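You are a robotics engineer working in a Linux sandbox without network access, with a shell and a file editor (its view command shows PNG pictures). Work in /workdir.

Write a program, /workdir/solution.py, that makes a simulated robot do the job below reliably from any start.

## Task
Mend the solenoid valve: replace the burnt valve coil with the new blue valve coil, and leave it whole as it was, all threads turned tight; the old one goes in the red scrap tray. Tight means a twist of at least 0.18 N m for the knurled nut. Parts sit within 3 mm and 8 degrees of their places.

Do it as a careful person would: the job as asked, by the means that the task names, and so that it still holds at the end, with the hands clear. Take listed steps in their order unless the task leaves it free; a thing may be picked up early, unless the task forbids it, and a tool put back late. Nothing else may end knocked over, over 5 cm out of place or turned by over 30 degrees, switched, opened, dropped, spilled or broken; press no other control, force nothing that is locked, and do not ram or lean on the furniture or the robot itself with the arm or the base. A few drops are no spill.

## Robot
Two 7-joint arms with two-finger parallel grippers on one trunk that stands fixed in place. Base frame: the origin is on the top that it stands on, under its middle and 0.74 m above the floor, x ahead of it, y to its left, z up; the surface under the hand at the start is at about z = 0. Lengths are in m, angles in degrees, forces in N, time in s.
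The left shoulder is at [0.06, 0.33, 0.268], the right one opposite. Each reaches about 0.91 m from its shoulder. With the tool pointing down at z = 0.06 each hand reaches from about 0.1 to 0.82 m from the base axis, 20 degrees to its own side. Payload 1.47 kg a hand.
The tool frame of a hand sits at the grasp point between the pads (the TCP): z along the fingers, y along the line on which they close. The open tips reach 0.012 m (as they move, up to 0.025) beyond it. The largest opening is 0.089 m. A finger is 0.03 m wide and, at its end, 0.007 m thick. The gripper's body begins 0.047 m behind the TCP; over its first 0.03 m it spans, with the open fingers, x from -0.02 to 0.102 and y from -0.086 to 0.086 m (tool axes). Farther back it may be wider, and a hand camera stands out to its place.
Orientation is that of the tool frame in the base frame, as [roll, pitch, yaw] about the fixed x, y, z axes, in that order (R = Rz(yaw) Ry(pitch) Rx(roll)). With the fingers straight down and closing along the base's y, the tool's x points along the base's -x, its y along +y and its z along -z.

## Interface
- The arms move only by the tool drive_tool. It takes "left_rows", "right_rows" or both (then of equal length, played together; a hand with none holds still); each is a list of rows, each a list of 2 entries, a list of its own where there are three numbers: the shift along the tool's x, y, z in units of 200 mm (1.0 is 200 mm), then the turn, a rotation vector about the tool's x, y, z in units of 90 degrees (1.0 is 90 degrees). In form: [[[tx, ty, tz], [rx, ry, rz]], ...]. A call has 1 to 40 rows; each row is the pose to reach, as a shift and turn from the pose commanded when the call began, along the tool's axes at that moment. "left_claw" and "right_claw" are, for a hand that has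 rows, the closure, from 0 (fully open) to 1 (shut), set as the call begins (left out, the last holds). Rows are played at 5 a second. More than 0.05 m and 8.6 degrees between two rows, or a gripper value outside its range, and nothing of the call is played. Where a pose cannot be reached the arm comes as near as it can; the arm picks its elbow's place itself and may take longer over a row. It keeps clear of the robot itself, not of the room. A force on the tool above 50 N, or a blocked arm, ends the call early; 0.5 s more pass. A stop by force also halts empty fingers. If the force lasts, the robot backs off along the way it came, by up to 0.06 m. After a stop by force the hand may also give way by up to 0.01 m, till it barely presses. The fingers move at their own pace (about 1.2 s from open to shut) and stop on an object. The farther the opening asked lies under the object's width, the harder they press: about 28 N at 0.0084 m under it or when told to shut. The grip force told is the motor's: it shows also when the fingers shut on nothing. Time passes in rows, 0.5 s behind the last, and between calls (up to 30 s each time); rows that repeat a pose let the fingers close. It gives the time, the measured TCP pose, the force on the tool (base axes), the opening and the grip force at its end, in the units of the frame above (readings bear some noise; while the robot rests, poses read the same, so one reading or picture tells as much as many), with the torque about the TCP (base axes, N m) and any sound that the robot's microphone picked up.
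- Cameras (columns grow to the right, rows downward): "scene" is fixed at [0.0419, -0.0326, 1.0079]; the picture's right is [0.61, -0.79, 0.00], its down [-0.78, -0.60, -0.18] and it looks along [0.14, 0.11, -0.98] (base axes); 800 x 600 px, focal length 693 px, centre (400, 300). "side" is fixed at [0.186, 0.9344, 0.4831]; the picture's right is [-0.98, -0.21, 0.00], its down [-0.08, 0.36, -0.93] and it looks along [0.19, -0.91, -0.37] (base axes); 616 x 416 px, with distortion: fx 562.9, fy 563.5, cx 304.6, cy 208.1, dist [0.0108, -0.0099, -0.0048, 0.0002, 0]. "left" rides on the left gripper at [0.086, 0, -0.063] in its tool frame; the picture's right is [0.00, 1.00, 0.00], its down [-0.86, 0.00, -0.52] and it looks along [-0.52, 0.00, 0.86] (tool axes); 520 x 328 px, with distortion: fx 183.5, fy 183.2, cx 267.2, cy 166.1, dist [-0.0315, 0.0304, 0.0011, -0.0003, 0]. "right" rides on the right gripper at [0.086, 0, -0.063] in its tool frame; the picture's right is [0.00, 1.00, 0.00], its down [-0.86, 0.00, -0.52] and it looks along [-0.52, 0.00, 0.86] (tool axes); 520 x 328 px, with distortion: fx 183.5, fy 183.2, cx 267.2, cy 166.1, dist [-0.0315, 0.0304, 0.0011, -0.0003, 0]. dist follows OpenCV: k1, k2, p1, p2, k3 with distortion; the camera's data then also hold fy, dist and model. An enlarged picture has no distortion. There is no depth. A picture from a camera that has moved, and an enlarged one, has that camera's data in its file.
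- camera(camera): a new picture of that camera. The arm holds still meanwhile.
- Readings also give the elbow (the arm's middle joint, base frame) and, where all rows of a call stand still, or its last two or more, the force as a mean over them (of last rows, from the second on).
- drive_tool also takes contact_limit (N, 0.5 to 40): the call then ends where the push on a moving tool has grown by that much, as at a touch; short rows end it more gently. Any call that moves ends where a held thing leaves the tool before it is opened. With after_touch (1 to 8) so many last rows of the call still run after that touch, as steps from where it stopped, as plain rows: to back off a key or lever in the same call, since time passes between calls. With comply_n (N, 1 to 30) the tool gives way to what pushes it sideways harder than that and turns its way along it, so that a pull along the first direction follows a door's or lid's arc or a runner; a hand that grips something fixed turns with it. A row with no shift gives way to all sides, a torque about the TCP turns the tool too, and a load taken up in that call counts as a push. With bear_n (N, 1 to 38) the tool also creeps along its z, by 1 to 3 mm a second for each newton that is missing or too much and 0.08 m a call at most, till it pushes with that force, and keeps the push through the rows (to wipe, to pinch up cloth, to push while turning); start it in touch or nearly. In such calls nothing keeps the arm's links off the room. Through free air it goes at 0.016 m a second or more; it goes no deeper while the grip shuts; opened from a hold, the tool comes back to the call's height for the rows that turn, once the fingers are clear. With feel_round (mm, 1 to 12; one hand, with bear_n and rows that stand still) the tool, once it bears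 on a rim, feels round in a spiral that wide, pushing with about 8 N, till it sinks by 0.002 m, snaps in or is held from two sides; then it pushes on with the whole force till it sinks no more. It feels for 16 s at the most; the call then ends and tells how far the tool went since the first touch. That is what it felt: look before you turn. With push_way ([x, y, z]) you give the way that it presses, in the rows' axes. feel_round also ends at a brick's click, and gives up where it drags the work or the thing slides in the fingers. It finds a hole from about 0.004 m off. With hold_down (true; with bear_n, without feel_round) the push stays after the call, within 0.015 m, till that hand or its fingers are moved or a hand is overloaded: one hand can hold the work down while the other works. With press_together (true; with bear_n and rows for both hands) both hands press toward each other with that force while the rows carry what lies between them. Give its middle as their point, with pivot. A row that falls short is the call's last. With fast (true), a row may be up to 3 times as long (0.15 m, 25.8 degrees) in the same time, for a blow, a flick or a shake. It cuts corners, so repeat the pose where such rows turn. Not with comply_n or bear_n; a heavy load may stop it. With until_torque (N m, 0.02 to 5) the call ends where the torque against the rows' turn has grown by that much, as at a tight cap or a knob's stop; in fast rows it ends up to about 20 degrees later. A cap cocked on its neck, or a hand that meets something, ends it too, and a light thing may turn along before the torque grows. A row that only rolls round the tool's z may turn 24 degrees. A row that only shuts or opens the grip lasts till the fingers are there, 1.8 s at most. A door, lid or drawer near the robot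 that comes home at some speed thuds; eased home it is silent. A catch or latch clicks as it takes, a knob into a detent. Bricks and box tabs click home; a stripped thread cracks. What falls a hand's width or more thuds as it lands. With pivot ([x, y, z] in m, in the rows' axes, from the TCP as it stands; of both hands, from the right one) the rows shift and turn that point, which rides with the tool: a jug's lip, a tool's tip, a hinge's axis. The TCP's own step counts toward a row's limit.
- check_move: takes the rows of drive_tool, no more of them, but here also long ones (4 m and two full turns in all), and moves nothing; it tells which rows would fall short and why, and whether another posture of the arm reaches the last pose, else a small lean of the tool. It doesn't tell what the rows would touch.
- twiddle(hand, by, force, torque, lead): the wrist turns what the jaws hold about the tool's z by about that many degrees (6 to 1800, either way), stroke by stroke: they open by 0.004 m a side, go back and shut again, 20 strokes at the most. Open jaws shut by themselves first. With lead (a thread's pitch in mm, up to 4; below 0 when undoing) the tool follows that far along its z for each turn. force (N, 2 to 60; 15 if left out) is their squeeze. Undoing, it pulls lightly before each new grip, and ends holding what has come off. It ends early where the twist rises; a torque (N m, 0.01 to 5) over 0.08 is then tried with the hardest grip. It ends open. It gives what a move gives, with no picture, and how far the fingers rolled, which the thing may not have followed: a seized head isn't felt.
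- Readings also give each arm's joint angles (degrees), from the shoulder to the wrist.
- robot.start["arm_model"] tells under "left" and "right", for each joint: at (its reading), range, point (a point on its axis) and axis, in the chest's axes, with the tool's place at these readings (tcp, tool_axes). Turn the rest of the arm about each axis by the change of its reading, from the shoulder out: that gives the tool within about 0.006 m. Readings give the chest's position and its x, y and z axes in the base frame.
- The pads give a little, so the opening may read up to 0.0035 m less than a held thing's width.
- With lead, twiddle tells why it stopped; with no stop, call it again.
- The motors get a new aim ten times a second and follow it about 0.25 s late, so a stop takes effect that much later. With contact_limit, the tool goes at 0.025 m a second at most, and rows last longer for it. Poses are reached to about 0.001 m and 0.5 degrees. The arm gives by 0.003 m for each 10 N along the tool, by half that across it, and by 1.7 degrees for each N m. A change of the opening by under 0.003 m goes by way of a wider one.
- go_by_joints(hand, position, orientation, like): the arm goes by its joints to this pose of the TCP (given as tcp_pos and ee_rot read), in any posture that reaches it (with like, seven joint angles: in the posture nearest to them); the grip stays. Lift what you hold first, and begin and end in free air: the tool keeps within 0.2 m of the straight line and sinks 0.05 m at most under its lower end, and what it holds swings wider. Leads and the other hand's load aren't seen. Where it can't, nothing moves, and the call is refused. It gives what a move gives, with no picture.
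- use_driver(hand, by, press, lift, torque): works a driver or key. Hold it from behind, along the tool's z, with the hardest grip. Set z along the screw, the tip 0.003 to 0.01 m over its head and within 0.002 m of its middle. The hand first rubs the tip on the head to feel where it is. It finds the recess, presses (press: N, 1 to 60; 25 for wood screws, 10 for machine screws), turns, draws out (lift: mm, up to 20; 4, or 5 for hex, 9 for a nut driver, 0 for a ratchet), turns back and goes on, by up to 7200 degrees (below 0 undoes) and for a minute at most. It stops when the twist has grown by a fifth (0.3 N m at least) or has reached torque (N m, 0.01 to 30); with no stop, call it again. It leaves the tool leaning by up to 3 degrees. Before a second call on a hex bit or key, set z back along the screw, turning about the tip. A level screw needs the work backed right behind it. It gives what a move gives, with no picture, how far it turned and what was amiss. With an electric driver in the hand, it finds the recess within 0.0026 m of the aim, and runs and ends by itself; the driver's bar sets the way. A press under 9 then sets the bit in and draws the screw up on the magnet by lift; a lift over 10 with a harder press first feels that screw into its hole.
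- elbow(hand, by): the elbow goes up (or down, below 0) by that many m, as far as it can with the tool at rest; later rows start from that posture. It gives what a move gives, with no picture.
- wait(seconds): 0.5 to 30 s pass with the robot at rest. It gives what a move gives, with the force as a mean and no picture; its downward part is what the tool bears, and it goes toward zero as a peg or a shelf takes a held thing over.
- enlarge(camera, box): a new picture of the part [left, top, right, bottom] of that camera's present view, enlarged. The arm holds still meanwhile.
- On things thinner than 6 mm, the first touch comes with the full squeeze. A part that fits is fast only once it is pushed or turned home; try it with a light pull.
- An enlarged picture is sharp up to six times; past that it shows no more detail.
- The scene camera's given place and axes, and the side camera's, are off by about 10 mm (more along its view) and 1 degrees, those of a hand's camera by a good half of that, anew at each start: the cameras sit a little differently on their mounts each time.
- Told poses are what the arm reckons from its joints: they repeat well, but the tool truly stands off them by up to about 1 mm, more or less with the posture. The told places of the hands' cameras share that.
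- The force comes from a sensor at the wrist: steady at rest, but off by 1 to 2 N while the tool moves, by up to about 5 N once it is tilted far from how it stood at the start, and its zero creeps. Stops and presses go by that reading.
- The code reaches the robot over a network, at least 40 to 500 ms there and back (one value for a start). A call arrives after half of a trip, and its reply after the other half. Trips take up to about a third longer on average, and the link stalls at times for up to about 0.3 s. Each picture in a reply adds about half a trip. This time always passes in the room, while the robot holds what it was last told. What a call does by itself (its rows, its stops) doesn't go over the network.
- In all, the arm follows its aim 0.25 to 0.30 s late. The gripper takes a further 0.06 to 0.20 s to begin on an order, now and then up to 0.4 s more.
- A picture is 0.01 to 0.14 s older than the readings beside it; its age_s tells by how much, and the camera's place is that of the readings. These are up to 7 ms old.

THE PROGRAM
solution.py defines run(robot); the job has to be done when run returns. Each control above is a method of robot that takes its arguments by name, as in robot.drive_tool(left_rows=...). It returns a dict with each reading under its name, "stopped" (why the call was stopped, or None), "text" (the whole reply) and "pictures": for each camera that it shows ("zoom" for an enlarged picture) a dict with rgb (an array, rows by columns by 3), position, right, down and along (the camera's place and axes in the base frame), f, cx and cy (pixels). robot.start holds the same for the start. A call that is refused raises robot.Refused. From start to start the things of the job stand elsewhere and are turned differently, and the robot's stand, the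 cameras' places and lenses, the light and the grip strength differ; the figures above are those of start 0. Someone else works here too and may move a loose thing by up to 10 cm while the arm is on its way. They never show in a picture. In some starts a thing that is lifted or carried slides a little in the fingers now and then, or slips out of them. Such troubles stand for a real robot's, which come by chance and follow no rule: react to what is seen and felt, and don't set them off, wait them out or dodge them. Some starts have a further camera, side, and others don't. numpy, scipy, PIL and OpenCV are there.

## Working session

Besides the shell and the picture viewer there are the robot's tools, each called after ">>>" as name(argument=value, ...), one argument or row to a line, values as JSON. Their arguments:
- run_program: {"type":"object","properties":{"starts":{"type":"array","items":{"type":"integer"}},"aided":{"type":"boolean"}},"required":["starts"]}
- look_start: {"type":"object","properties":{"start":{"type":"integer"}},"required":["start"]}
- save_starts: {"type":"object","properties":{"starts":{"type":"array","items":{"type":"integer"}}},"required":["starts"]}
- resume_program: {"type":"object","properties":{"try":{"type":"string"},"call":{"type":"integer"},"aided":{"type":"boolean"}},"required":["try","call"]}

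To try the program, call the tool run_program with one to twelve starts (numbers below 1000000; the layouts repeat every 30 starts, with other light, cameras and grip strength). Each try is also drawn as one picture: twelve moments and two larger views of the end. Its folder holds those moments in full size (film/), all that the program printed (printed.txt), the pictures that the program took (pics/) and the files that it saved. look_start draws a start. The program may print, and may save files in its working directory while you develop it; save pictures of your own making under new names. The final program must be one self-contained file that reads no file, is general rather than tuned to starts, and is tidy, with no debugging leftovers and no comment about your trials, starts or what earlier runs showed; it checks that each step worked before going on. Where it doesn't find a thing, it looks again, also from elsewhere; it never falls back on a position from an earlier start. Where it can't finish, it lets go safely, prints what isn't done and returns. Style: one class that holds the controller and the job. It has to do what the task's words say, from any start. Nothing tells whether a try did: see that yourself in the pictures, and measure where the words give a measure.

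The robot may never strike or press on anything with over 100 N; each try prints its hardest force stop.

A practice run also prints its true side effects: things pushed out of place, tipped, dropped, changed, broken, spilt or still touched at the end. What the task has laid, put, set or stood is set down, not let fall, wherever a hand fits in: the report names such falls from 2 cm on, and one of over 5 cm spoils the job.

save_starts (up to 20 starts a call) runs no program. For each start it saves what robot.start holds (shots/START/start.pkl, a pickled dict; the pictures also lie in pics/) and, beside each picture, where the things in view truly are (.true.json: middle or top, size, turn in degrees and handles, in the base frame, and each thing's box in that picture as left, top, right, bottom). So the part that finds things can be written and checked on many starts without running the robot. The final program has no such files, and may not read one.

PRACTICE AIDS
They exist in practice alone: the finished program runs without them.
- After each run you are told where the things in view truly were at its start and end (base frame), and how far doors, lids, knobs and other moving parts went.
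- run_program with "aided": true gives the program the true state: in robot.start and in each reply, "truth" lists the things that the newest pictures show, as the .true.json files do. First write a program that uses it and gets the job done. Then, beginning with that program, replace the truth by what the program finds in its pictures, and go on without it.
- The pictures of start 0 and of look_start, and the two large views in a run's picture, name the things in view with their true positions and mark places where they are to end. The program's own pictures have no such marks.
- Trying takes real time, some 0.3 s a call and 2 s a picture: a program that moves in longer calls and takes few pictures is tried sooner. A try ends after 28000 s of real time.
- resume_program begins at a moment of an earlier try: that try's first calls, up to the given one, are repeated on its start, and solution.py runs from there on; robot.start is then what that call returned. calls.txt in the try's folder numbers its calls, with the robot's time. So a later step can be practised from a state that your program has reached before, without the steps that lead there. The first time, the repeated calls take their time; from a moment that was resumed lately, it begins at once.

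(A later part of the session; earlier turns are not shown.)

>>> run_program(
  starts=[2010,2011,2012,2013,2014,2015,2016,2017,2018,2019,2020,2021],
)

```text
start 2010: the program ran to its end; ended at 685 s after 239 calls; force stops 0; side effects: none; picture: runs/037_start2010/film.png
truly, at the start (base frame, m): solenoid valve middle [0.186, 0.078, 0.049], turned -105.0 degrees; blue valve coil middle [0.311, 0.31, 0.018], turned 108.0 degrees; knurled nut middle [0.186, 0.078, 0.095], turned -105.0 degrees; burnt valve coil middle [0.182, 0.079, 0.069], turned -105.0 degrees; red scrap tray top [0.241, -0.117, 0.004], turned 95.0 degrees; valve leaflet middle [0.539, 0.079, 0.133], turned -82.0 degrees; spares board middle [0.233, 0.286, 0.005], turned -74.0 degrees; red scrap tray middle [0.241, -0.117, 0.015], turned -85.0 degrees
truly, at the end (base frame, m): solenoid valve middle [0.186, 0.079, 0.049], turned -105.0 degrees; blue valve coil middle [0.182, 0.08, 0.069], turned -105.0 degrees; knurled nut middle [0.186, 0.079, 0.095], turned -161.0 degrees; burnt valve coil middle [0.237, -0.116, 0.023], turned -119.0 degrees; red scrap tray top [0.241, -0.117, 0.004], turned 95.0 degrees; spares board middle [0.233, 0.286, 0.005], turned -74.0 degrees
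The valve is mended.

start 2011: the program ran to its end; ended at 797 s after 286 calls; force stops 0; side effects: none; picture: runs/037_start2011/film.png
truly, at the start (base frame, m): solenoid valve middle [0.153, 0.032, 0.049], turned -82.0 degrees; blue valve coil middle [0.228, 0.295, 0.019], turned -84.0 degrees; knurled nut middle [0.153, 0.032, 0.095], turned -82.0 degrees; burnt valve coil middle [0.149, 0.031, 0.069], turned -82.0 degrees; red scrap tray top [0.159, -0.143, 0.004], turned 83.0 degrees; valve leaflet middle [0.458, 0.087, 0.133], turned -87.0 degrees; red scrap tray middle [0.159, -0.143, 0.015], turned -97.0 degrees; spares board middle [0.174, 0.232, 0.005], turned -102.0 degrees
truly, at the end (base frame, m): solenoid valve middle [0.152, 0.033, 0.049], turned -82.0 degrees; blue valve coil middle [0.149, 0.032, 0.069], turned -82.0 degrees; knurled nut middle [0.152, 0.033, 0.095], turned 152.0 degrees; burnt valve coil middle [0.156, -0.143, 0.023], turned -90.0 degrees; red scrap tray top [0.159, -0.143, 0.004], turned 83.0 degrees
fit_new_coil: the new coil isn't in the fingers
fit_new_coil: the new coil isn't in the fingers
The valve is mended.

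start 2012: the program ran to its end; ended at 707 s after 240 calls; force stops 0; side effects: none; picture: runs/037_start2012/film.png
truly, at the start (base frame, m): solenoid valve middle [0.191, 0.162, 0.049], turned -101.0 degrees; blue valve coil middle [0.22, 0.331, 0.024], turned 13.0 degrees; knurled nut middle [0.191, 0.162, 0.095], turned -101.0 degrees; burnt valve coil middle [0.188, 0.163, 0.069], turned -101.0 degrees; red scrap tray top [0.175, -0.06, 0.004], turned 76.0 degrees; valve leaflet middle [0.463, 0.314, 0.133], turned -84.0 degrees; spares board middle [0.195, 0.392, 0.005], turned -80.0 degrees; red scrap tray middle [0.175, -0.06, 0.015], turned -104.0 degrees
truly, at the end (base frame, m): solenoid valve middle [0.191, 0.166, 0.049], turned -104.0 degrees; blue valve coil middle [0.188, 0.167, 0.069], turned -103.0 degrees; knurled nut middle [0.191, 0.166, 0.095], turned -78.0 degrees; burnt valve coil middle [0.174, -0.061, 0.023], turned -120.0 degrees; red scrap tray top [0.175, -0.06, 0.004], turned 76.0 degrees; valve leaflet middle [0.463, 0.314, 0.133], turned -84.0 degrees; spares board middle [0.195, 0.392, 0.005], turned -80.0 degrees
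fit_nut: the nut gives when it is tried again
The valve is mended.

start 2013: the program ran to its end; ended at 638 s after 216 calls; force stops 0; side effects: none; picture: runs/037_start2013/film.png
truly, at the start (base frame, m): solenoid valve middle [0.389, 0.174, 0.049], turned -82.0 degrees; blue valve coil middle [0.385, 0.45, 0.019], turned 75.0 degrees; knurled nut middle [0.389, 0.174, 0.095], turned -82.0 degrees; burnt valve coil middle [0.385, 0.173, 0.069], turned -82.0 degrees; red scrap tray top [0.344, -0.053, 0.004], turned 111.0 degrees; spares board middle [0.302, 0.423, 0.005], turned -99.0 degrees; valve leaflet middle [0.589, 0.204, 0.133], turned -86.0 degrees; red scrap tray middle [0.344, -0.053, 0.015], turned -69.0 degrees
truly, at the end (base frame, m): solenoid valve middle [0.389, 0.174, 0.049], turned -82.0 degrees; blue valve coil middle [0.386, 0.174, 0.069], turned -83.0 degrees; knurled nut middle [0.389, 0.174, 0.095], turned -108.0 degrees; burnt valve coil middle [0.345, -0.049, 0.023], turned -90.0 degrees; red scrap tray top [0.344, -0.053, 0.004], turned 111.0 degrees; spares board middle [0.302, 0.423, 0.005], turned -99.0 degrees; red scrap tray middle [0.344, -0.053, 0.015], turned -69.0 degrees; valve leaflet middle [0.589, 0.204, 0.133], turned -86.0 degrees
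The valve is mended.

start 2014: the program ran to its end; ended at 734 s after 220 calls; force stops 0; side effects: none; picture: runs/037_start2014/film.png
truly, at the start (base frame, m): solenoid valve middle [0.208, 0.044, 0.049], turned -104.0 degrees; blue valve coil middle [0.286, 0.185, 0.019], turned -38.0 degrees; knurled nut middle [0.208, 0.044, 0.095], turned -104.0 degrees; burnt valve coil middle [0.205, 0.045, 0.069], turned -104.0 degrees; red scrap tray top [0.244, -0.143, 0.004], turned 92.0 degrees; valve leaflet middle [0.502, -0.014, 0.133], turned -107.0 degrees; spares board middle [0.261, 0.324, 0.005], turned -93.0 degrees; red scrap tray middle [0.244, -0.143, 0.015], turned -88.0 degrees
truly, at the end (base frame, m): solenoid valve middle [0.208, 0.045, 0.049], turned -104.0 degrees; blue valve coil middle [0.204, 0.046, 0.069], turned -104.0 degrees; knurled nut middle [0.208, 0.045, 0.095], turned 14.0 degrees; burnt valve coil middle [0.244, -0.146, 0.023], turned -120.0 degrees; red scrap tray top [0.244, -0.143, 0.004], turned 92.0 degrees; spares board middle [0.261, 0.324, 0.005], turned -93.0 degrees
The valve is mended.

start 2015: the program ran to its end; ended at 638 s after 213 calls; force stops 0; side effects: none; picture: runs/037_start2015/film.png
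truly, at the start (base frame, m): solenoid valve middle [0.34, 0.129, 0.049], turned -96.0 degrees; blue valve coil middle [0.225, 0.037, 0.019], turned -167.0 degrees; knurled nut middle [0.34, 0.129, 0.095], turned -96.0 degrees; burnt valve coil middle [0.336, 0.129, 0.069], turned -96.0 degrees; red scrap tray top [0.276, -0.146, 0.004], turned 73.0 degrees; valve leaflet middle [0.548, 0.145, 0.133], turned -95.0 degrees; spares board middle [0.268, 0.313, 0.005], turned -83.0 degrees; red scrap tray middle [0.276, -0.146, 0.015], turned -107.0 degrees
truly, at the end (base frame, m): solenoid valve middle [0.339, 0.129, 0.049], turned -96.0 degrees; blue valve coil middle [0.335, 0.13, 0.069], turned -96.0 degrees; knurled nut middle [0.339, 0.129, 0.095], turned -174.0 degrees; burnt valve coil middle [0.271, -0.147, 0.023], turned -90.0 degrees; red scrap tray top [0.276, -0.146, 0.004], turned 73.0 degrees; spares board middle [0.268, 0.313, 0.005], turned -83.0 degrees; red scrap tray middle [0.276, -0.146, 0.015], turned -107.0 degrees
The valve is mended.

start 2016: the program ran to its end; ended at 655 s after 214 calls; force stops 0; side effects: none; picture: runs/037_start2016/film.png
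truly, at the start (base frame, m): solenoid valve middle [0.34, 0.192, 0.049], turned -112.0 degrees; blue valve coil middle [0.185, 0.157, 0.019], turned 48.0 degrees; knurled nut middle [0.34, 0.192, 0.095], turned -112.0 degrees; burnt valve coil middle [0.337, 0.193, 0.069], turned -112.0 degrees; red scrap tray top [0.256, -0.05, 0.004], turned 58.0 degrees; valve leaflet middle [0.562, 0.093, 0.133], turned -89.0 degrees; spares board middle [0.262, 0.409, 0.005], turned -107.0 degrees; red scrap tray middle [0.256, -0.05, 0.015], turned -122.0 degrees
truly, at the end (base frame, m): solenoid valve middle [0.339, 0.192, 0.049], turned -112.0 degrees; blue valve coil middle [0.335, 0.193, 0.069], turned -112.0 degrees; knurled nut middle [0.339, 0.192, 0.095], turned -21.0 degrees; burnt valve coil middle [0.256, -0.046, 0.023], turned -120.0 degrees; red scrap tray top [0.256, -0.05, 0.004], turned 58.0 degrees; spares board middle [0.262, 0.409, 0.005], turned -107.0 degrees; red scrap tray middle [0.256, -0.05, 0.015], turned -122.0 degrees
The valve is mended.

start 2017: the program ran to its end; ended at 705 s after 235 calls; force stops 0; side effects: none; picture: runs/037_start2017/film.png
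truly, at the start (base frame, m): solenoid valve middle [0.24, 0.195, 0.049], turned -117.0 degrees; blue valve coil middle [0.359, 0.441, 0.024], turned 152.0 degrees; knurled nut middle [0.24, 0.195, 0.095], turned -117.0 degrees; burnt valve coil middle [0.236, 0.196, 0.069], turned -117.0 degrees; red scrap tray top [0.259, -0.017, 0.004], turned 121.0 degrees; spares board middle [0.307, 0.379, 0.005], turned -88.0 degrees; red scrap tray middle [0.259, -0.017, 0.015], turned -59.0 degrees; valve leaflet middle [0.558, 0.313, 0.133], turned -76.0 degrees
truly, at the end (base frame, m): solenoid valve middle [0.24, 0.195, 0.049], turned -117.0 degrees; blue valve coil middle [0.237, 0.197, 0.069], turned -119.0 degrees; knurled nut middle [0.24, 0.195, 0.095], turned -158.0 degrees; burnt valve coil middle [0.254, -0.014, 0.023], turned -120.0 degrees; red scrap tray top [0.259, -0.017, 0.004], turned 121.0 degrees; spares board middle [0.307, 0.379, 0.005], turned -88.0 degrees; valve leaflet middle [0.558, 0.313, 0.133], turned -76.0 degrees
The valve is mended.

start 2018: the program ran to its end; ended at 690 s after 217 calls; force stops 0; side effects: none; picture: runs/037_start2018/film.png
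truly, at the start (base frame, m): solenoid valve middle [0.314, -0.052, 0.049], turned -84.0 degrees; blue valve coil middle [0.243, 0.28, 0.024], turned -131.0 degrees; knurled nut middle [0.314, -0.052, 0.095], turned -84.0 degrees; burnt valve coil middle [0.31, -0.053, 0.069], turned -84.0 degrees; red scrap tray top [0.314, -0.231, 0.004], turned 71.0 degrees; valve leaflet middle [0.539, -0.066, 0.133], turned -95.0 degrees; red scrap tray middle [0.314, -0.231, 0.015], turned -109.0 degrees; spares board middle [0.221, 0.212, 0.005], turned -89.0 degrees
truly, at the end (base frame, m): solenoid valve middle [0.314, -0.052, 0.049], turned -84.0 degrees; blue valve coil middle [0.311, -0.052, 0.069], turned -84.0 degrees; knurled nut middle [0.314, -0.052, 0.095], turned 19.0 degrees; burnt valve coil middle [0.316, -0.234, 0.023], turned -95.0 degrees; red scrap tray top [0.314, -0.231, 0.004], turned 71.0 degrees; red scrap tray middle [0.314, -0.231, 0.015], turned -109.0 degrees; spares board middle [0.221, 0.212, 0.005], turned -89.0 degrees
The valve is mended.

start 2019: the program ran to its end; ended at 1029 s after 429 calls; force stops 0; side effects: none; picture: runs/037_start2019/film.png
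truly, at the start (base frame, m): solenoid valve middle [0.244, 0.196, 0.049], turned -107.0 degrees; blue valve coil middle [0.209, 0.403, 0.029], turned -175.0 degrees; knurled nut middle [0.244, 0.196, 0.095], turned -107.0 degrees; burnt valve coil middle [0.24, 0.197, 0.069], turned -107.0 degrees; red scrap tray top [0.225, -0.053, 0.004], turned 107.0 degrees; valve leaflet middle [0.508, 0.246, 0.133], turned -92.0 degrees; spares board middle [0.267, 0.387, 0.005], turned -66.0 degrees; red scrap tray middle [0.225, -0.053, 0.015], turned -73.0 degrees
truly, at the end (base frame, m): solenoid valve middle [0.243, 0.196, 0.049], turned -107.0 degrees; blue valve coil middle [0.24, 0.197, 0.069], turned -108.0 degrees; knurled nut middle [0.522, -0.118, 0.008], turned 143.0 degrees; burnt valve coil middle [0.22, -0.057, 0.023], turned -120.0 degrees; red scrap tray top [0.225, -0.054, 0.004], turned 107.0 degrees; spares board middle [0.267, 0.387, 0.005], turned -66.0 degrees; valve leaflet middle [0.508, 0.246, 0.133], turned -92.0 degrees
take_nut_off: the nut isn't in the fingers
fit_new_coil: the new coil isn't in the fingers
fit_new_coil: a move fell short: out of reach
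fit_new_coil: a move fell short: out of reach
fit_nut: the nut isn't to be seen
fit_nut: a move was stopped: stopped (right hand): the arm was blocked (forearm on something outside); the commanded pose is now the measured one
fit_nut: a move was stopped: stopped (right hand): the arm was blocked (forearm on something outside); the commanded pose is now the measured one
fit_nut: a move was stopped: stopped (right hand): the arm was blocked (forearm on something outside); the commanded pose is now the measured one
fit_nut: a move was stopped: stopped (right hand): the arm was blocked; the commanded pose is now the measured one
fit_nut: a move was stopped: stopped (right hand): the arm was blocked (forearm on something outside); the commanded pose is now the measured one
fit_nut: a move was stopped: stopped (right hand): the arm was blocked; the commanded pose is now the measured one
fit_nut: a move fell short: stopped in row 3 (right hand): the arm was blocked (forearm on something outside); the commanded pose is now the measured one
fit_nut: a move was stopped: stopped (right hand): the arm was blocked (forearm on something outside); the commanded pose is now the measured one
fit_nut: a move was stopped: stopped (right hand): the arm was blocked (forearm on something outside); the commanded pose is now the measured one
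fit_nut: a move was stopped: stopped (right hand): the arm was blocked; the commanded pose is now the measured one
fit_nut: a move was stopped: stopped (right hand): the arm was blocked; the commanded pose is now the measured one
fit_nut: a move was stopped: stopped (right hand): the arm was blocked; the commanded pose is now the measured one
fit_nut: a move was stopped: stopped (right hand): the arm was blocked; the commanded pose is now the measured one
fit_nut: a move fell short: stopped in row 3 (right hand): the arm was blocked (forearm on something outside); the commanded pose is now the measured one
fit_nut: a move was stopped: stopped (right hand): the arm was blocked (forearm on something outside); the commanded pose is now the measured one
fit_nut: a move was stopped: stopped (right hand): the arm was blocked; the commanded pose is now the measured one
Not done: tightening the nut, seeing to the tray's place, taking the hands clear.

start 2020: the program ran to its end; ended at 646 s after 213 calls; force stops 0; side effects: none; picture: runs/037_start2020/film.png
truly, at the start (base frame, m): solenoid valve middle [0.185, 0.099, 0.049], turned -120.0 degrees; blue valve coil middle [0.343, 0.134, 0.019], turned 167.0 degrees; knurled nut middle [0.185, 0.099, 0.095], turned -120.0 degrees; burnt valve coil middle [0.182, 0.101, 0.069], turned -120.0 degrees; red scrap tray top [0.272, -0.109, 0.004], turned 102.0 degrees; valve leaflet middle [0.563, -0.01, 0.133], turned -82.0 degrees; spares board middle [0.257, 0.29, 0.005], turned -86.0 degrees; red scrap tray middle [0.272, -0.109, 0.015], turned -78.0 degrees
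truly, at the end (base frame, m): solenoid valve middle [0.185, 0.1, 0.049], turned -120.0 degrees; blue valve coil middle [0.182, 0.103, 0.069], turned -120.0 degrees; knurled nut middle [0.185, 0.1, 0.095], turned 180.0 degrees; burnt valve coil middle [0.263, -0.108, 0.023], turned -118.0 degrees; red scrap tray top [0.272, -0.109, 0.004], turned 102.0 degrees; spares board middle [0.257, 0.29, 0.005], turned -86.0 degrees
The valve is mended.

start 2021: the program ran to its end; ended at 624 s after 223 calls; force stops 0; side effects: none; picture: runs/037_start2021/film.png
truly, at the start (base frame, m): solenoid valve middle [0.158, 0.04, 0.049], turned -114.0 degrees; blue valve coil middle [0.229, 0.215, 0.019], turned 71.0 degrees; knurled nut middle [0.158, 0.04, 0.095], turned -114.0 degrees; burnt valve coil middle [0.155, 0.042, 0.069], turned -114.0 degrees; red scrap tray top [0.281, -0.19, 0.004], turned 64.0 degrees; valve leaflet middle [0.59, 0.146, 0.133], turned -97.0 degrees; red scrap tray middle [0.281, -0.19, 0.015], turned -116.0 degrees; spares board middle [0.305, 0.199, 0.005], turned -96.0 degrees
truly, at the end (base frame, m): solenoid valve middle [0.158, 0.042, 0.049], turned -114.0 degrees; blue valve coil middle [0.155, 0.043, 0.069], turned -114.0 degrees; knurled nut middle [0.158, 0.042, 0.095], turned 167.0 degrees; burnt valve coil middle [0.279, -0.189, 0.023], turned -121.0 degrees; red scrap tray top [0.281, -0.19, 0.004], turned 64.0 degrees; spares board middle [0.305, 0.199, 0.005], turned -96.0 degrees; red scrap tray middle [0.281, -0.19, 0.015], turned -116.0 degrees
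The valve is mended.
```

View /workdir/runs/037_start2019/film.png

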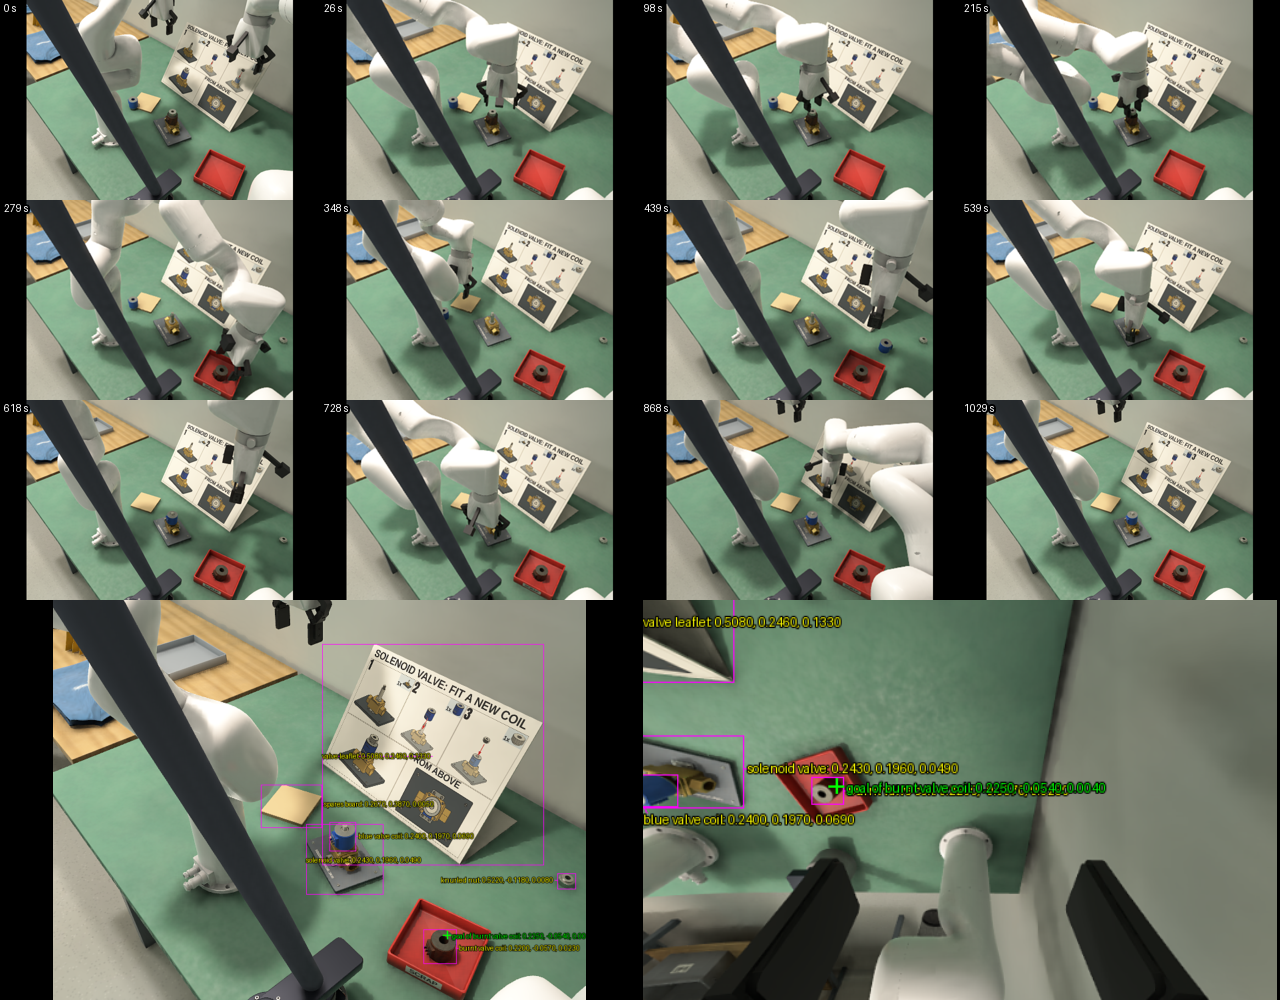

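```bash
cd /workdir; ls runs/037_start2019 runs/037_start2019/film; ls runs/037_start2019/pics | wc -l; cut -c1-230 runs/037_start2019/calls.txt | sed -n '250,429p'
```

```text
runs/037_start2019:
calls.txt
film
film.png
pics
printed.txt
solution.py

runs/037_start2019/film:
00_0s.png
01_26s.png
02_98s.png
03_215s.png
04_279s.png
05_348s.png
06_439s.png
07_539s.png
08_618s.png
09_728s.png
10_868s.png
11_1029s.png
338
250 628.2 s go_by_joints
251 633.4 s go_by_joints
252 634.3 s go_by_joints
253 634.4 s enlarge
254 642.3 s go_by_joints
255 642.4 s enlarge
256 644.0 s go_by_joints
257 647.9 s go_by_joints
258 648.7 s go_by_joints
259 648.8 s enlarge
260 654.8 s go_by_joints
261 654.9 s enlarge
262 662.2 s go_by_joints
263 662.3 s enlarge
264 665.8 s go_by_joints
265 665.9 s enlarge
266 667.5 s go_by_joints
267 672.2 s go_by_joints
268 673.1 s go_by_joints
269 673.2 s enlarge
270 680.4 s go_by_joints
271 680.5 s enlarge
272 683.7 s go_by_joints
273 683.8 s enlarge
274 689.8 s go_by_joints
275 690.6 s go_by_joints
276 690.7 s enlarge
277 696.3 s go_by_joints
278 700.1 s go_by_joints
279 701.0 s go_by_joints
280 701.1 s enlarge
281 704.6 s go_by_joints
282 704.7 s enlarge
283 710.0 s go_by_joints
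284 710.1 s enlarge
285 717.5 s go_by_joints
286 717.6 s enlarge
287 719.3 s go_by_joints
288 722.6 s go_by_joints
289 722.7 s enlarge
290 728.4 s go_by_joints
291 728.5 s enlarge
292 737.0 s go_by_joints
293 737.0 s enlarge
294 741.1 s go_by_joints
295 741.2 s enlarge
296 747.0 s go_by_joints
297 747.1 s enlarge
298 753.6 s wait
299 755.0 s drive_tool
300 758.3 s go_by_joints
301 761.4 s go_by_joints
302 761.5 s camera
303 763.5 s go_by_joints
304 763.6 s enlarge
305 763.8 s enlarge
306 767.9 s go_by_joints
307 768.0 s enlarge
308 768.1 s enlarge
309 773.8 s go_by_joints
310 773.9 s enlarge
311 774.0 s enlarge
312 776.0 s go_by_joints
313 776.1 s enlarge
314 776.3 s enlarge
315 781.6 s go_by_joints
316 782.5 s go_by_joints
317 782.6 s enlarge
318 786.7 s go_by_joints
319 786.8 s enlarge
320 792.7 s go_by_joints
321 792.8 s enlarge
322 797.2 s camera
323 800.3 s go_by_joints
324 800.4 s enlarge
325 805.9 s go_by_joints
326 806.0 s enlarge
327 808.1 s go_by_joints
328 810.5 s go_by_joints
329 811.6 s go_by_joints
330 811.7 s enlarge
331 823.3 s go_by_joints
332 823.4 s camera
333 823.6 s camera
334 823.8 s camera
335 823.9 s camera
336 826.2 s go_by_joints
337 826.3 s enlarge
338 831.5 s go_by_joints
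339 831.6 s enlarge
340 844.8 s go_by_joints
341 844.9 s enlarge
342 846.6 s go_by_joints
343 851.9 s go_by_joints
344 852.8 s go_by_joints
345 852.9 s enlarge
346 856.0 s go_by_joints
347 856.9 s go_by_joints
348 857.0 s enlarge
349 863.3 s go_by_joints
350 866.4 s go_by_joints
351 867.5 s go_by_joints
352 867.6 s enlarge
353 871.2 s go_by_joints
354 871.3 s enlarge
355 873.1 s go_by_joints
356 878.7 s go_by_joints
357 879.5 s go_by_joints
358 879.6 s enlarge
359 887.2 s go_by_joints
360 887.3 s camera
361 887.5 s camera
362 887.6 s camera
363 887.8 s camera
364 890.3 s go_by_joints
365 890.4 s enlarge
366 899.8 s go_by_joints
367 899.9 s enlarge
368 904.6 s go_by_joints
369 904.7 s enlarge
370 909.8 s go_by_joints
371 911.4 s wait
372 913.4 s drive_tool
373 916.1 s go_by_joints
374 917.7 s wait
375 920.4 s go_by_joints
376 920.5 s enlarge
377 925.2 s go_by_joints
378 925.3 s enlarge
379 931.0 s go_by_joints
380 932.5 s wait
381 934.4 s drive_tool
382 936.3 s go_by_joints
383 937.9 s wait
384 940.7 s go_by_joints
385 942.3 s wait
386 944.9 s go_by_joints
387 945.0 s enlarge
388 949.7 s go_by_joints
389 949.8 s enlarge
390 954.1 s go_by_joints
391 955.7 s wait
392 957.6 s drive_tool
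393 960.0 s go_by_joints
394 960.1 s enlarge
395 964.8 s go_by_joints
396 964.9 s enlarge
397 970.0 s go_by_joints
398 971.6 s wait
399 973.5 s drive_tool
400 975.4 s go_by_joints
401 977.0 s wait
402 979.7 s go_by_joints
403 981.2 s wait
404 983.9 s go_by_joints
405 984.0 s enlarge
406 988.8 s go_by_joints
407 988.9 s enlarge
408 994.3 s go_by_joints
409 995.9 s wait
410 997.8 s drive_tool
411 1000.5 s go_by_joints
412 1002.1 s wait
413 1004.4 s go_by_joints
414 1006.0 s wait
415 1008.0 s drive_tool
416 1010.5 s go_by_joints
417 1010.6 s enlarge
418 1015.2 s go_by_joints
419 1015.3 s enlarge
420 1020.4 s go_by_joints
421 1022.0 s wait
422 1024.0 s drive_tool
423 1025.9 s go_by_joints
424 1027.5 s wait
425 1029.0 s go_by_joints
```

```bash
cd /workdir && cat src/c_search.py src/d_arms.py
```

```text
def evidence(view, colour):
    """How much each pixel speaks for a face of a colour. Bare mat speaks against all but a cap, which mirrors it."""
    if colour == "paper":
        return -mask(view, "green")
    if colour == "cap":
        return 0.4 * mask(view, "cap") - 0.6 * (mask(view, "blue") + mask(view, "brown"))
    return mask(view, colour) - 0.3 - 0.4 * (colour != "green") * mask(view, "green")


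def colour_score(shape, poses, views):
    """For many poses: the evidence in the pictures, summed over the faces that they show."""
    patches = shape.patches
    score = np.zeros(len(poses))
    for colour in sorted(set(patches.colour)):
        index = np.flatnonzero(patches.colour == colour)
        stride = next(n for n in (1, 5, 7, 11) if len(index) < 160 * n)
        points = patches.point[index[::stride]] @ poses[:, :3, :3].transpose(0, 2, 1) + poses[:, None, :3, 3]
        areas = stride * patches.area[index[::stride]] @ poses[:, :3, :3].transpose(0, 2, 1)
        for view in views:
            facing = np.maximum((areas * unit(eye(view)[:3, 3] - points)).sum(axis=2), 0)
            score += (facing * read(evidence(view, colour), project(view, points))).sum(axis=1)
    return score


def edge_score(shape, poses, views):
    """For many poses: how many of the model's edge samples lie on a contrast, less those that don't."""
    edges = shape.edges
    index = np.flatnonzero(edges.border)[::2]
    points, tangents, normals = (column[index] @ poses[:, :3, :3].transpose(0, 2, 1)
                                 for column in (edges.point, edges.tangent, edges.normal))
    points = points + poses[:, None, :3, 3]
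    score = np.zeros(len(poses))
    for view in views:
        toward = eye(view)[:3, 3] - points
        pixel = np.median(np.linalg.norm(toward[:, 0], axis=1)) / view.focus[0]
        image = cv2.GaussianBlur(view.image, (0, 0), 0.6 * MM / pixel)
        across = unit(np.cross(tangents, toward)) * max(MM, pixel)
        step = read(image, project(view, points + across), np.nan) - read(image, project(view, points - across), np.nan)
        tint = step - step.mean(axis=2, keepdims=True)
        strength = np.linalg.norm(step, axis=2) / 0.3 + np.linalg.norm(tint, axis=2) / 0.1
        score += np.nansum(((normals * toward).sum(axis=2) > 0) * (np.tanh(strength) - 0.5), axis=1)
    return score


def scatter(poses, spread, twist, freedom, rng):
    """Poses shaken at random by about a distance and an angle."""
    shake = rng.normal(size=(len(poses), 6)) * np.repeat([spread, twist], 3) * freedom
    shaken = poses.copy()
    shaken[:, :3, 3] += shake[:, :3]
    shaken[:, :3, :3] = Rotation.from_rotvec(shake[:, 3:], degrees=True).as_matrix() @ poses[:, :3, :3]
    return shaken


def climb(score, shape, guesses, views, freedom, spread, twist, keep=12):
    """Improve the best of many guessed poses by ever smaller random steps; gives them best first."""
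    rng = np.random.default_rng(0)
    values = np.concatenate([score(shape, some, views) for some in np.array_split(guesses, len(guesses) // 1000 + 1)])
    poses = guesses[np.argsort(-values)[:keep]]
    for size in 0.8 ** np.arange(12):
        tries = scatter(np.repeat(poses, 16, axis=0), spread * size, twist * size, freedom, rng)
        tries[::16] = poses
        values = score(shape, tries, views).reshape(-1, 16)
        poses = tries[16 * np.arange(len(poses)) + values.argmax(axis=1)]
    return poses[np.argsort(-values.max(axis=1))]


def blobs(view, image_mask, height, least, most):
    """The middles, on a level plane, of those patches of a mask whose area in m2 is within bounds."""
    _, _, stats, middles = cv2.connectedComponentsWithStats(image_mask.astype(np.uint8))
    if len(middles) < 2:
        return np.zeros((0, 3))
    points = on_level(view, middles[1:], height)
    depth = apply(inverse(eye(view)), points)[:, 2]
    areas = stats[1:, cv2.CC_STAT_AREA] * (depth / view.focus[0]) ** 2
    return points[(areas > least) & (areas < most)]


# Each thing's telling colour, and about how high above the mat that colour shows.
LOOKS = {
    "tray": ("red", 0.015), "valve": ("brass", 0.035), "board": ("wood", 0.01),
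    "new coil": ("blue", 0.02), "old coil": ("brown", 0.02), "nut": ("steel", 0.015),
}
SCORES = {"new coil": colour_score, "old coil": colour_score, "nut": edge_score}


def spot_leaflet(views):
    """The pose of the leaflet, which stands somewhere ahead and faces the robot."""
    grid = itertools.product(np.arange(0.35, 0.75, 0.025), np.arange(-0.5, 0.51, 0.05), range(-120, -59, 12))
    guesses = np.array([shift(x, y) @ turn(z=yaw) for x, y, yaw in grid])
    return climb(colour_score, MODELS["leaflet"], guesses, views, FLAT, 0.02, 6)[0]


def spot(name, view, allowed):
    """The pose of a thing that stands flat on the mat, from one picture, and the share of its edges met."""
    colour, height = LOOKS[name]
    places = blobs(view, mask(view, colour), height, 6e-5, 1.0)
    places = places[allowed(view, places)]
    if not len(places):
        return None, 0.0
    rng = np.random.default_rng(0)
    guesses = np.array([shift(x, y) for x, y, _ in places])[rng.integers(len(places), size=1500)]
    poses = climb(colour_score, MODELS[name], scatter(guesses, 0.02, 180, FLAT, rng), [view], FLAT, 0.01, 15)
    return fit_edges([(MODELS[name], np.eye(4))], poses[0], [view], FLAT, [8, 5, 4])


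def mat_bounds(views):
    """The farthest x, and the least and greatest y, up to which the mat is seen."""
    seen = []
    for view in views:
        labels, count = ndimage.label(ndimage.binary_opening(mask(view, "green"), iterations=2))
        large = np.bincount(labels.ravel())[labels] > labels.size / 100
        if count and (large & (labels > 0)).any():
            points = on_level(view, np.argwhere(large & (labels > 0))[::7, ::-1], 0.0)
            seen.append(points[unit(eye(view)[:3, 3] - points)[:, 2] > 0.45])
    seen = np.vstack(seen)
    return np.percentile(seen[:, 0], 99.9), *np.percentile(seen[:, 1], [0.1, 99.9])


def connector_support(name, pose, views, screens, reach):
    """How many of the connector's edge samples are met in the pictures, less a part of all that are in sight."""
    support = 0.0
    for view in views:
        seen = measure_edges(CONNECTOR, pose, view, reach, [(BARRELS[name].solids, pose), *screens])
        support += (seen.weight * np.exp(-(2 * seen.offset / reach) ** 2) - 0.3).sum()
    return support


def lettering():
    """A picture of the "24 V" on the upper half of a connector's face, at 5 pixels to the mm."""
    strokes = [[(5, 11), (8, 7), (12, 6), (17, 7), (18, 12), (16, 16), (7, 25), (5, 29), (19, 29)],
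               [(37, 30), (37, 6), (24, 23), (41, 23)], [(56, 6), (65, 29), (73, 6)]]
    drawn = cv2.polylines(np.zeros((35, 80), np.float32), [np.int32(stroke) for stroke in strokes], False, 1.0, 4)
    return cv2.GaussianBlur(drawn, (0, 0), 2)


def lettering_match(pose, views):
    """How well, up to 1, the lettering shows where it would be on a coil at a pose."""
    x, z = np.meshgrid(np.arange(-10, 10, 0.2), np.arange(12.5, 0.5, -0.2))
    points = apply(pose, np.dstack([x, np.full_like(x, -22.9), z]) * MM)
    faces = [read(view.image, project(view, points))[..., 0] for view in views
             if (inverse(pose) @ eye(view))[1, 3] < -0.04]
    return max((cv2.matchTemplate(face, lettering(), cv2.TM_CCOEFF_NORMED).max() for face in faces), default=0.0)


def find_connector(name, pose, views, screens):
    """A coil's pose turned about its axis, and over if need be, to where the connector shows; and the support."""
    if pose[2, 2] < 0:
        pose = pose @ turn(x=180)
    found = []
    for end in (0, 180):
        turns = [pose @ turn(z=angle) @ turn(y=end) for angle in range(0, 360, 6)]
        best = max(turns, key=lambda guess: connector_support(name, guess, views, screens, 2.5 * MM))
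        turns = [best @ turn(z=angle) for angle in range(-20, 21)]
        supports = [connector_support(name, guess, views, screens, MM) - (end > 0) * 5 for guess in turns]
        best = turns[np.argmax(supports)]
        found.append((best, max(supports) + 100 * max(lettering_match(best, views) - 0.55, 0)))
    return max(found, key=lambda item: item[1])


def uncovered(view, screens):
    """1 where none of some (solids, pose) pairs shows in a picture, else 0."""
    free = np.ones(view.image.shape[:2], np.uint8)
    for solids, pose in [*screens, *view.screens]:
        for solid in solids:
            corners = project(view, apply(pose, np.vstack([solid.foot, solid.top])))
            cv2.fillConvexPoly(free, cv2.convexHull(corners.astype(np.int32)), 0)
    return cv2.erode(free, None, iterations=2)


def part_places(name, views, allowed, near, screens=()):
    """Places where a loose part may lie, the likeliest first."""
    colour, height = LOOKS[name]
    found = []
    for view in views:
        coloured = ndimage.binary_opening(mask(view, colour) * uncovered(view, screens))
        places = blobs(view, coloured, height, 5e-5, 4e-3)
        found += list(places[allowed(view, places)])
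    votes = [sum(np.exp(-np.linalg.norm(place - other) / 0.03) for other in found) - 3 * np.linalg.norm(place - near)
             for place in found]
    ranked = []
    for index in np.argsort(votes)[::-1]:
        if all(np.linalg.norm(found[index] - other) > 0.04 for other in ranked):
            ranked.append(found[index])
    return ranked


def refine_part(name, pose, views, screens):
    """A part's exact pose, from one that is near it, and the share of its edges met."""
    pose, share = fit_edges([(BARRELS[name], np.eye(4))], pose, views, ROUND, [6, 4, 3, 2, 1.5, 1, 1], screens)
    if name != "nut":
        screens = [(BARRELS[name].solids, pose), *screens]
        pose, _ = fit_edges([(CONNECTOR, np.eye(4))], pose, views, SPIN, [2, 1.5, 1], screens)
    return pose, share


def rims(name, poses):
    """For many poses: a few points on a part's rims."""
    points = np.vstack([end[::len(end) // 8] for solid in BARRELS[name].solids for end in (solid.foot, solid.top)])
    return points @ poses[:, :3, :3].transpose(0, 2, 1) + poses[:, None, :3, 3]


def plausible(name, poses, point, valve):
    """Which of a part's poses are near a point, and sunk neither in the bench nor in the valve."""
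    points = rims(name, poses)
    depth = -np.minimum(points[..., 2], clearance(MODELS["valve"].solids, valve, points)).min(axis=1)
    return (depth < 0.004) & (np.linalg.norm(poses[:, :3, 3] - point, axis=1) < 0.045)


def fit_barrel(name, point, views, screens, valve):
    """The pose of a part that lies any way up near a point, apart from its turn and which end is its top."""
    fits, rng = [(shift(*point), 0.0)], np.random.default_rng(0)
    for tilt, freedom, effort in ((0, LEVEL, 1), (180, LEVEL, 1), (90, LEVEL, 2), (0, FREE, 4)):
        guesses = scatter(np.repeat([shift(*point) @ turn(x=tilt)], 1500 * effort, axis=0), 0.014, 180, freedom, rng)
        guesses[::2, 2, 3] -= rims(name, guesses[::2])[..., 2].min(axis=1)
        guesses = np.array([guesses[0], *guesses[plausible(name, guesses, point, valve)]])
        poses = climb(SCORES[name], BARRELS[name], guesses, views, freedom, 0.005, 20, 12 * effort)
        fits += [fit_edges([(BARRELS[name], np.eye(4))], pose, views, ROUND, [5, 3, 2, 1.5, 1], screens)
                 for pose in poses[plausible(name, poses, point, valve)][:effort]]
    poses, shares = map(np.array, zip(*fits))
    return poses[(shares * plausible(name, poses, point, valve)).argmax()]


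def fit_part(name, point, views, screens, valve):
    """The pose of a part that lies any way up near a point, and the share of its edges met."""
    pose = fit_barrel(name, point, views, screens, valve)
    if name == "nut":
        ways = [pose, pose @ shift(z=0.004) @ turn(x=180)]
    else:
        ways = [find_connector(name, pose, views, screens)[0]]
    poses, shares = map(np.array, zip(*(refine_part(name, way, views, screens) for way in ways)))
    shares *= plausible(name, poses, point, valve)
    return poses[shares.argmax()], shares.max()


def fit_held(name, tool, in_hand, view):
    """The pose of a part that may have slid or, less likely, pivoted between the pads; and its share."""
    def slid(angles, keep):
        slides = np.arange(-0.02, 0.021, 0.0015)
        guesses = np.array([tool @ shift(x, -in_hand[1, 3], z) @ about(in_hand, turn(y=angle))
                            for x, z, angle in itertools.product(slides, slides, angles)])
        return climb(SCORES[name], BARRELS[name], guesses, [view], SHIFTS, MM, 0, keep)

    before = tool @ in_hand
    fits = [refine_part(name, before, [view], [])]
    if fits[0][1] < 0.8 or apart(fits[0][0], before) > 0.005:
        fits += [fit_edges([(BARRELS[name], np.eye(4))], guess, [view], SHIFTS, [3, 2, 1, 1]) for guess in slid([0], 4)]
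        fits += [refine_part(name, guess, [view], []) for guess in slid(range(-60, 61, 10), 24)]
    return max(fits, key=lambda fit: fit[1] - np.clip(lean(inverse(before) @ fit[0]) - 3, 0, 8) / 100)


# ---------------------------------------------------------------- the arms

SIDES = {"left": 1, "right": -1}
LENS = np.array([0.086, 0.0, -0.063])
MAST = np.array([(0.05, 0, 0.08, 0.045), (0, 0, 0.04, 0.06), *((0, 0, z, 0.03) for z in np.arange(0.12, 0.7, 0.05))])


def hanging(point, yaw, pitch=0.0):
    """A tool pose that points down, with the hand's camera toward yaw and raised by pitch."""
    return shift(*point) @ turn(z=yaw) @ turn(x=180) @ turn(y=pitch)


def make_arm(start, hand):
    told, chest = start["arm_model"][hand], np.array(start["chest position"])
    tool = shift(*chest + told["tcp"])
    tool[:3, :3] = Rotation.from_matrix(np.transpose(told["tool_axes"])).as_matrix()
    return SimpleNamespace(side=SIDES[hand], rest=np.array(told["at"]), limits=np.transpose(told["range"]),
                           points=chest + told["point"], axes=unit(np.array(told["axis"])), tool=tool)


def forward(arm, angles):
    """The tool's pose and each joint's point and axis, for seven joint angles."""
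    pose, points, axes = np.eye(4), [], []
    for point, axis, angle in zip(arm.points, arm.axes, angles - arm.rest):
        points.append(apply(pose, point))
        axes.append(pose[:3, :3] @ axis)
        step = turn(*axis * angle)
        step[:3, 3] = point - step[:3, :3] @ point
        pose = pose @ step
    return pose @ arm.tool, np.array(points), np.array(axes)


def slack(arm, angles):
    """How far each joint is from the nearer end of its range."""
    return np.minimum(angles - arm.limits[0], arm.limits[1] - angles)


def posture(arm, tool):
    """The joint angles that reach a pose with the elbow up, or None."""
    bearing = heading(apply(tool, np.array([0, 0, -0.247])) - arm.points[0])
    yaw = heading(upright(tool @ turn(x=180))[:3, 0])
    angles = np.array([-arm.side * bearing, -10, 0, 135, 0, 55, arm.side * wrap(yaw - bearing)])
    for _ in range(20):
        pose, points, axes = forward(arm, angles)
        error = np.r_[tool[:3, 3] - pose[:3, 3], 0.3 * np.radians(rotation_vector(tool @ inverse(pose)))]
        if np.linalg.norm(error) < 0.5 * MM:
            angles[6] = wrap(angles[6])
            return angles if slack(arm, angles).min() > 1 else None
        rates = np.c_[np.cross(axes, pose[:3, 3] - points), 0.3 * axes].T * [1, 1, 0, 1, 1, 1, 1]
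        change = rates.T @ np.linalg.solve(rates @ rates.T + 1e-4 * np.eye(6), error)
        angles = angles + np.degrees(change * min(1.0, 0.5 / np.abs(change).max()))
    return None


def finger_balls(gap):
    """Balls round the fingers and their links, as rows of x, y, z and radius in the tool frame."""
    half, tip = gap / 2 / MM, finger_reach(gap) / MM
    one = [(x, half + 3.5, tip - back, 4.5) for x in (-11, -4, 4, 11) for back in (3.5, 13)]
    one += [(0, half + 7, tip - 24, 12), (0, half + 10, tip - 45, 16)]
    return np.vstack([one, np.multiply(one, [1, -1, 1, 1])]) * MM


def hand_balls(gap):
    """Balls round the gripper's body, the box on its back, its camera and the wrist."""
    one = [(0, gap / 4 / MM + 48, -55, 20), (0, 25, -80, 34), (0, 15, -115, 50), (-40, 18, -93, 23)]
    middle = [(86, 0, -66, 26), (55, 0, -90, 22), (0, 0, -165, 55), (0, 0, -210, 58), (0, 0, -250, 62)]
    return np.vstack([one, np.multiply(one, [1, -1, 1, 1]), middle]) * MM


def placed(pose, balls):
    return np.c_[apply(pose, balls[:, :3]), balls[:, 3]]


def arm_balls(arm, angles, gap):
    """An arm's tool pose, and balls round its parts: from the column to the elbow, forearm, hand and fingers."""
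    tool, points, axes = forward(arm, angles)
    column = np.linspace([*points[0, :2], 0.03, 0.06], [*points[0], 0.075], 5)
    shoulder = [[*points[0] + side * axes[1], 0.06] for side in (-0.075, 0.075)]
    upper = np.linspace([*points[0], 0.085], [*points[2], 0.075], 6)
    return SimpleNamespace(tool=tool, upper=np.vstack([column, shoulder, upper]),
                           fore=np.linspace([*points[3], 0.095], [*points[4], 0.065], 6),
                           hand=placed(tool, hand_balls(gap)), fingers=placed(tool, finger_balls(gap)))


def between(some, others):
    """The least distance between two sets of balls."""
    return (np.linalg.norm(some[:, None, :3] - others[:, :3], axis=2) - some[:, 3:] - others[:, 3]).min()
```

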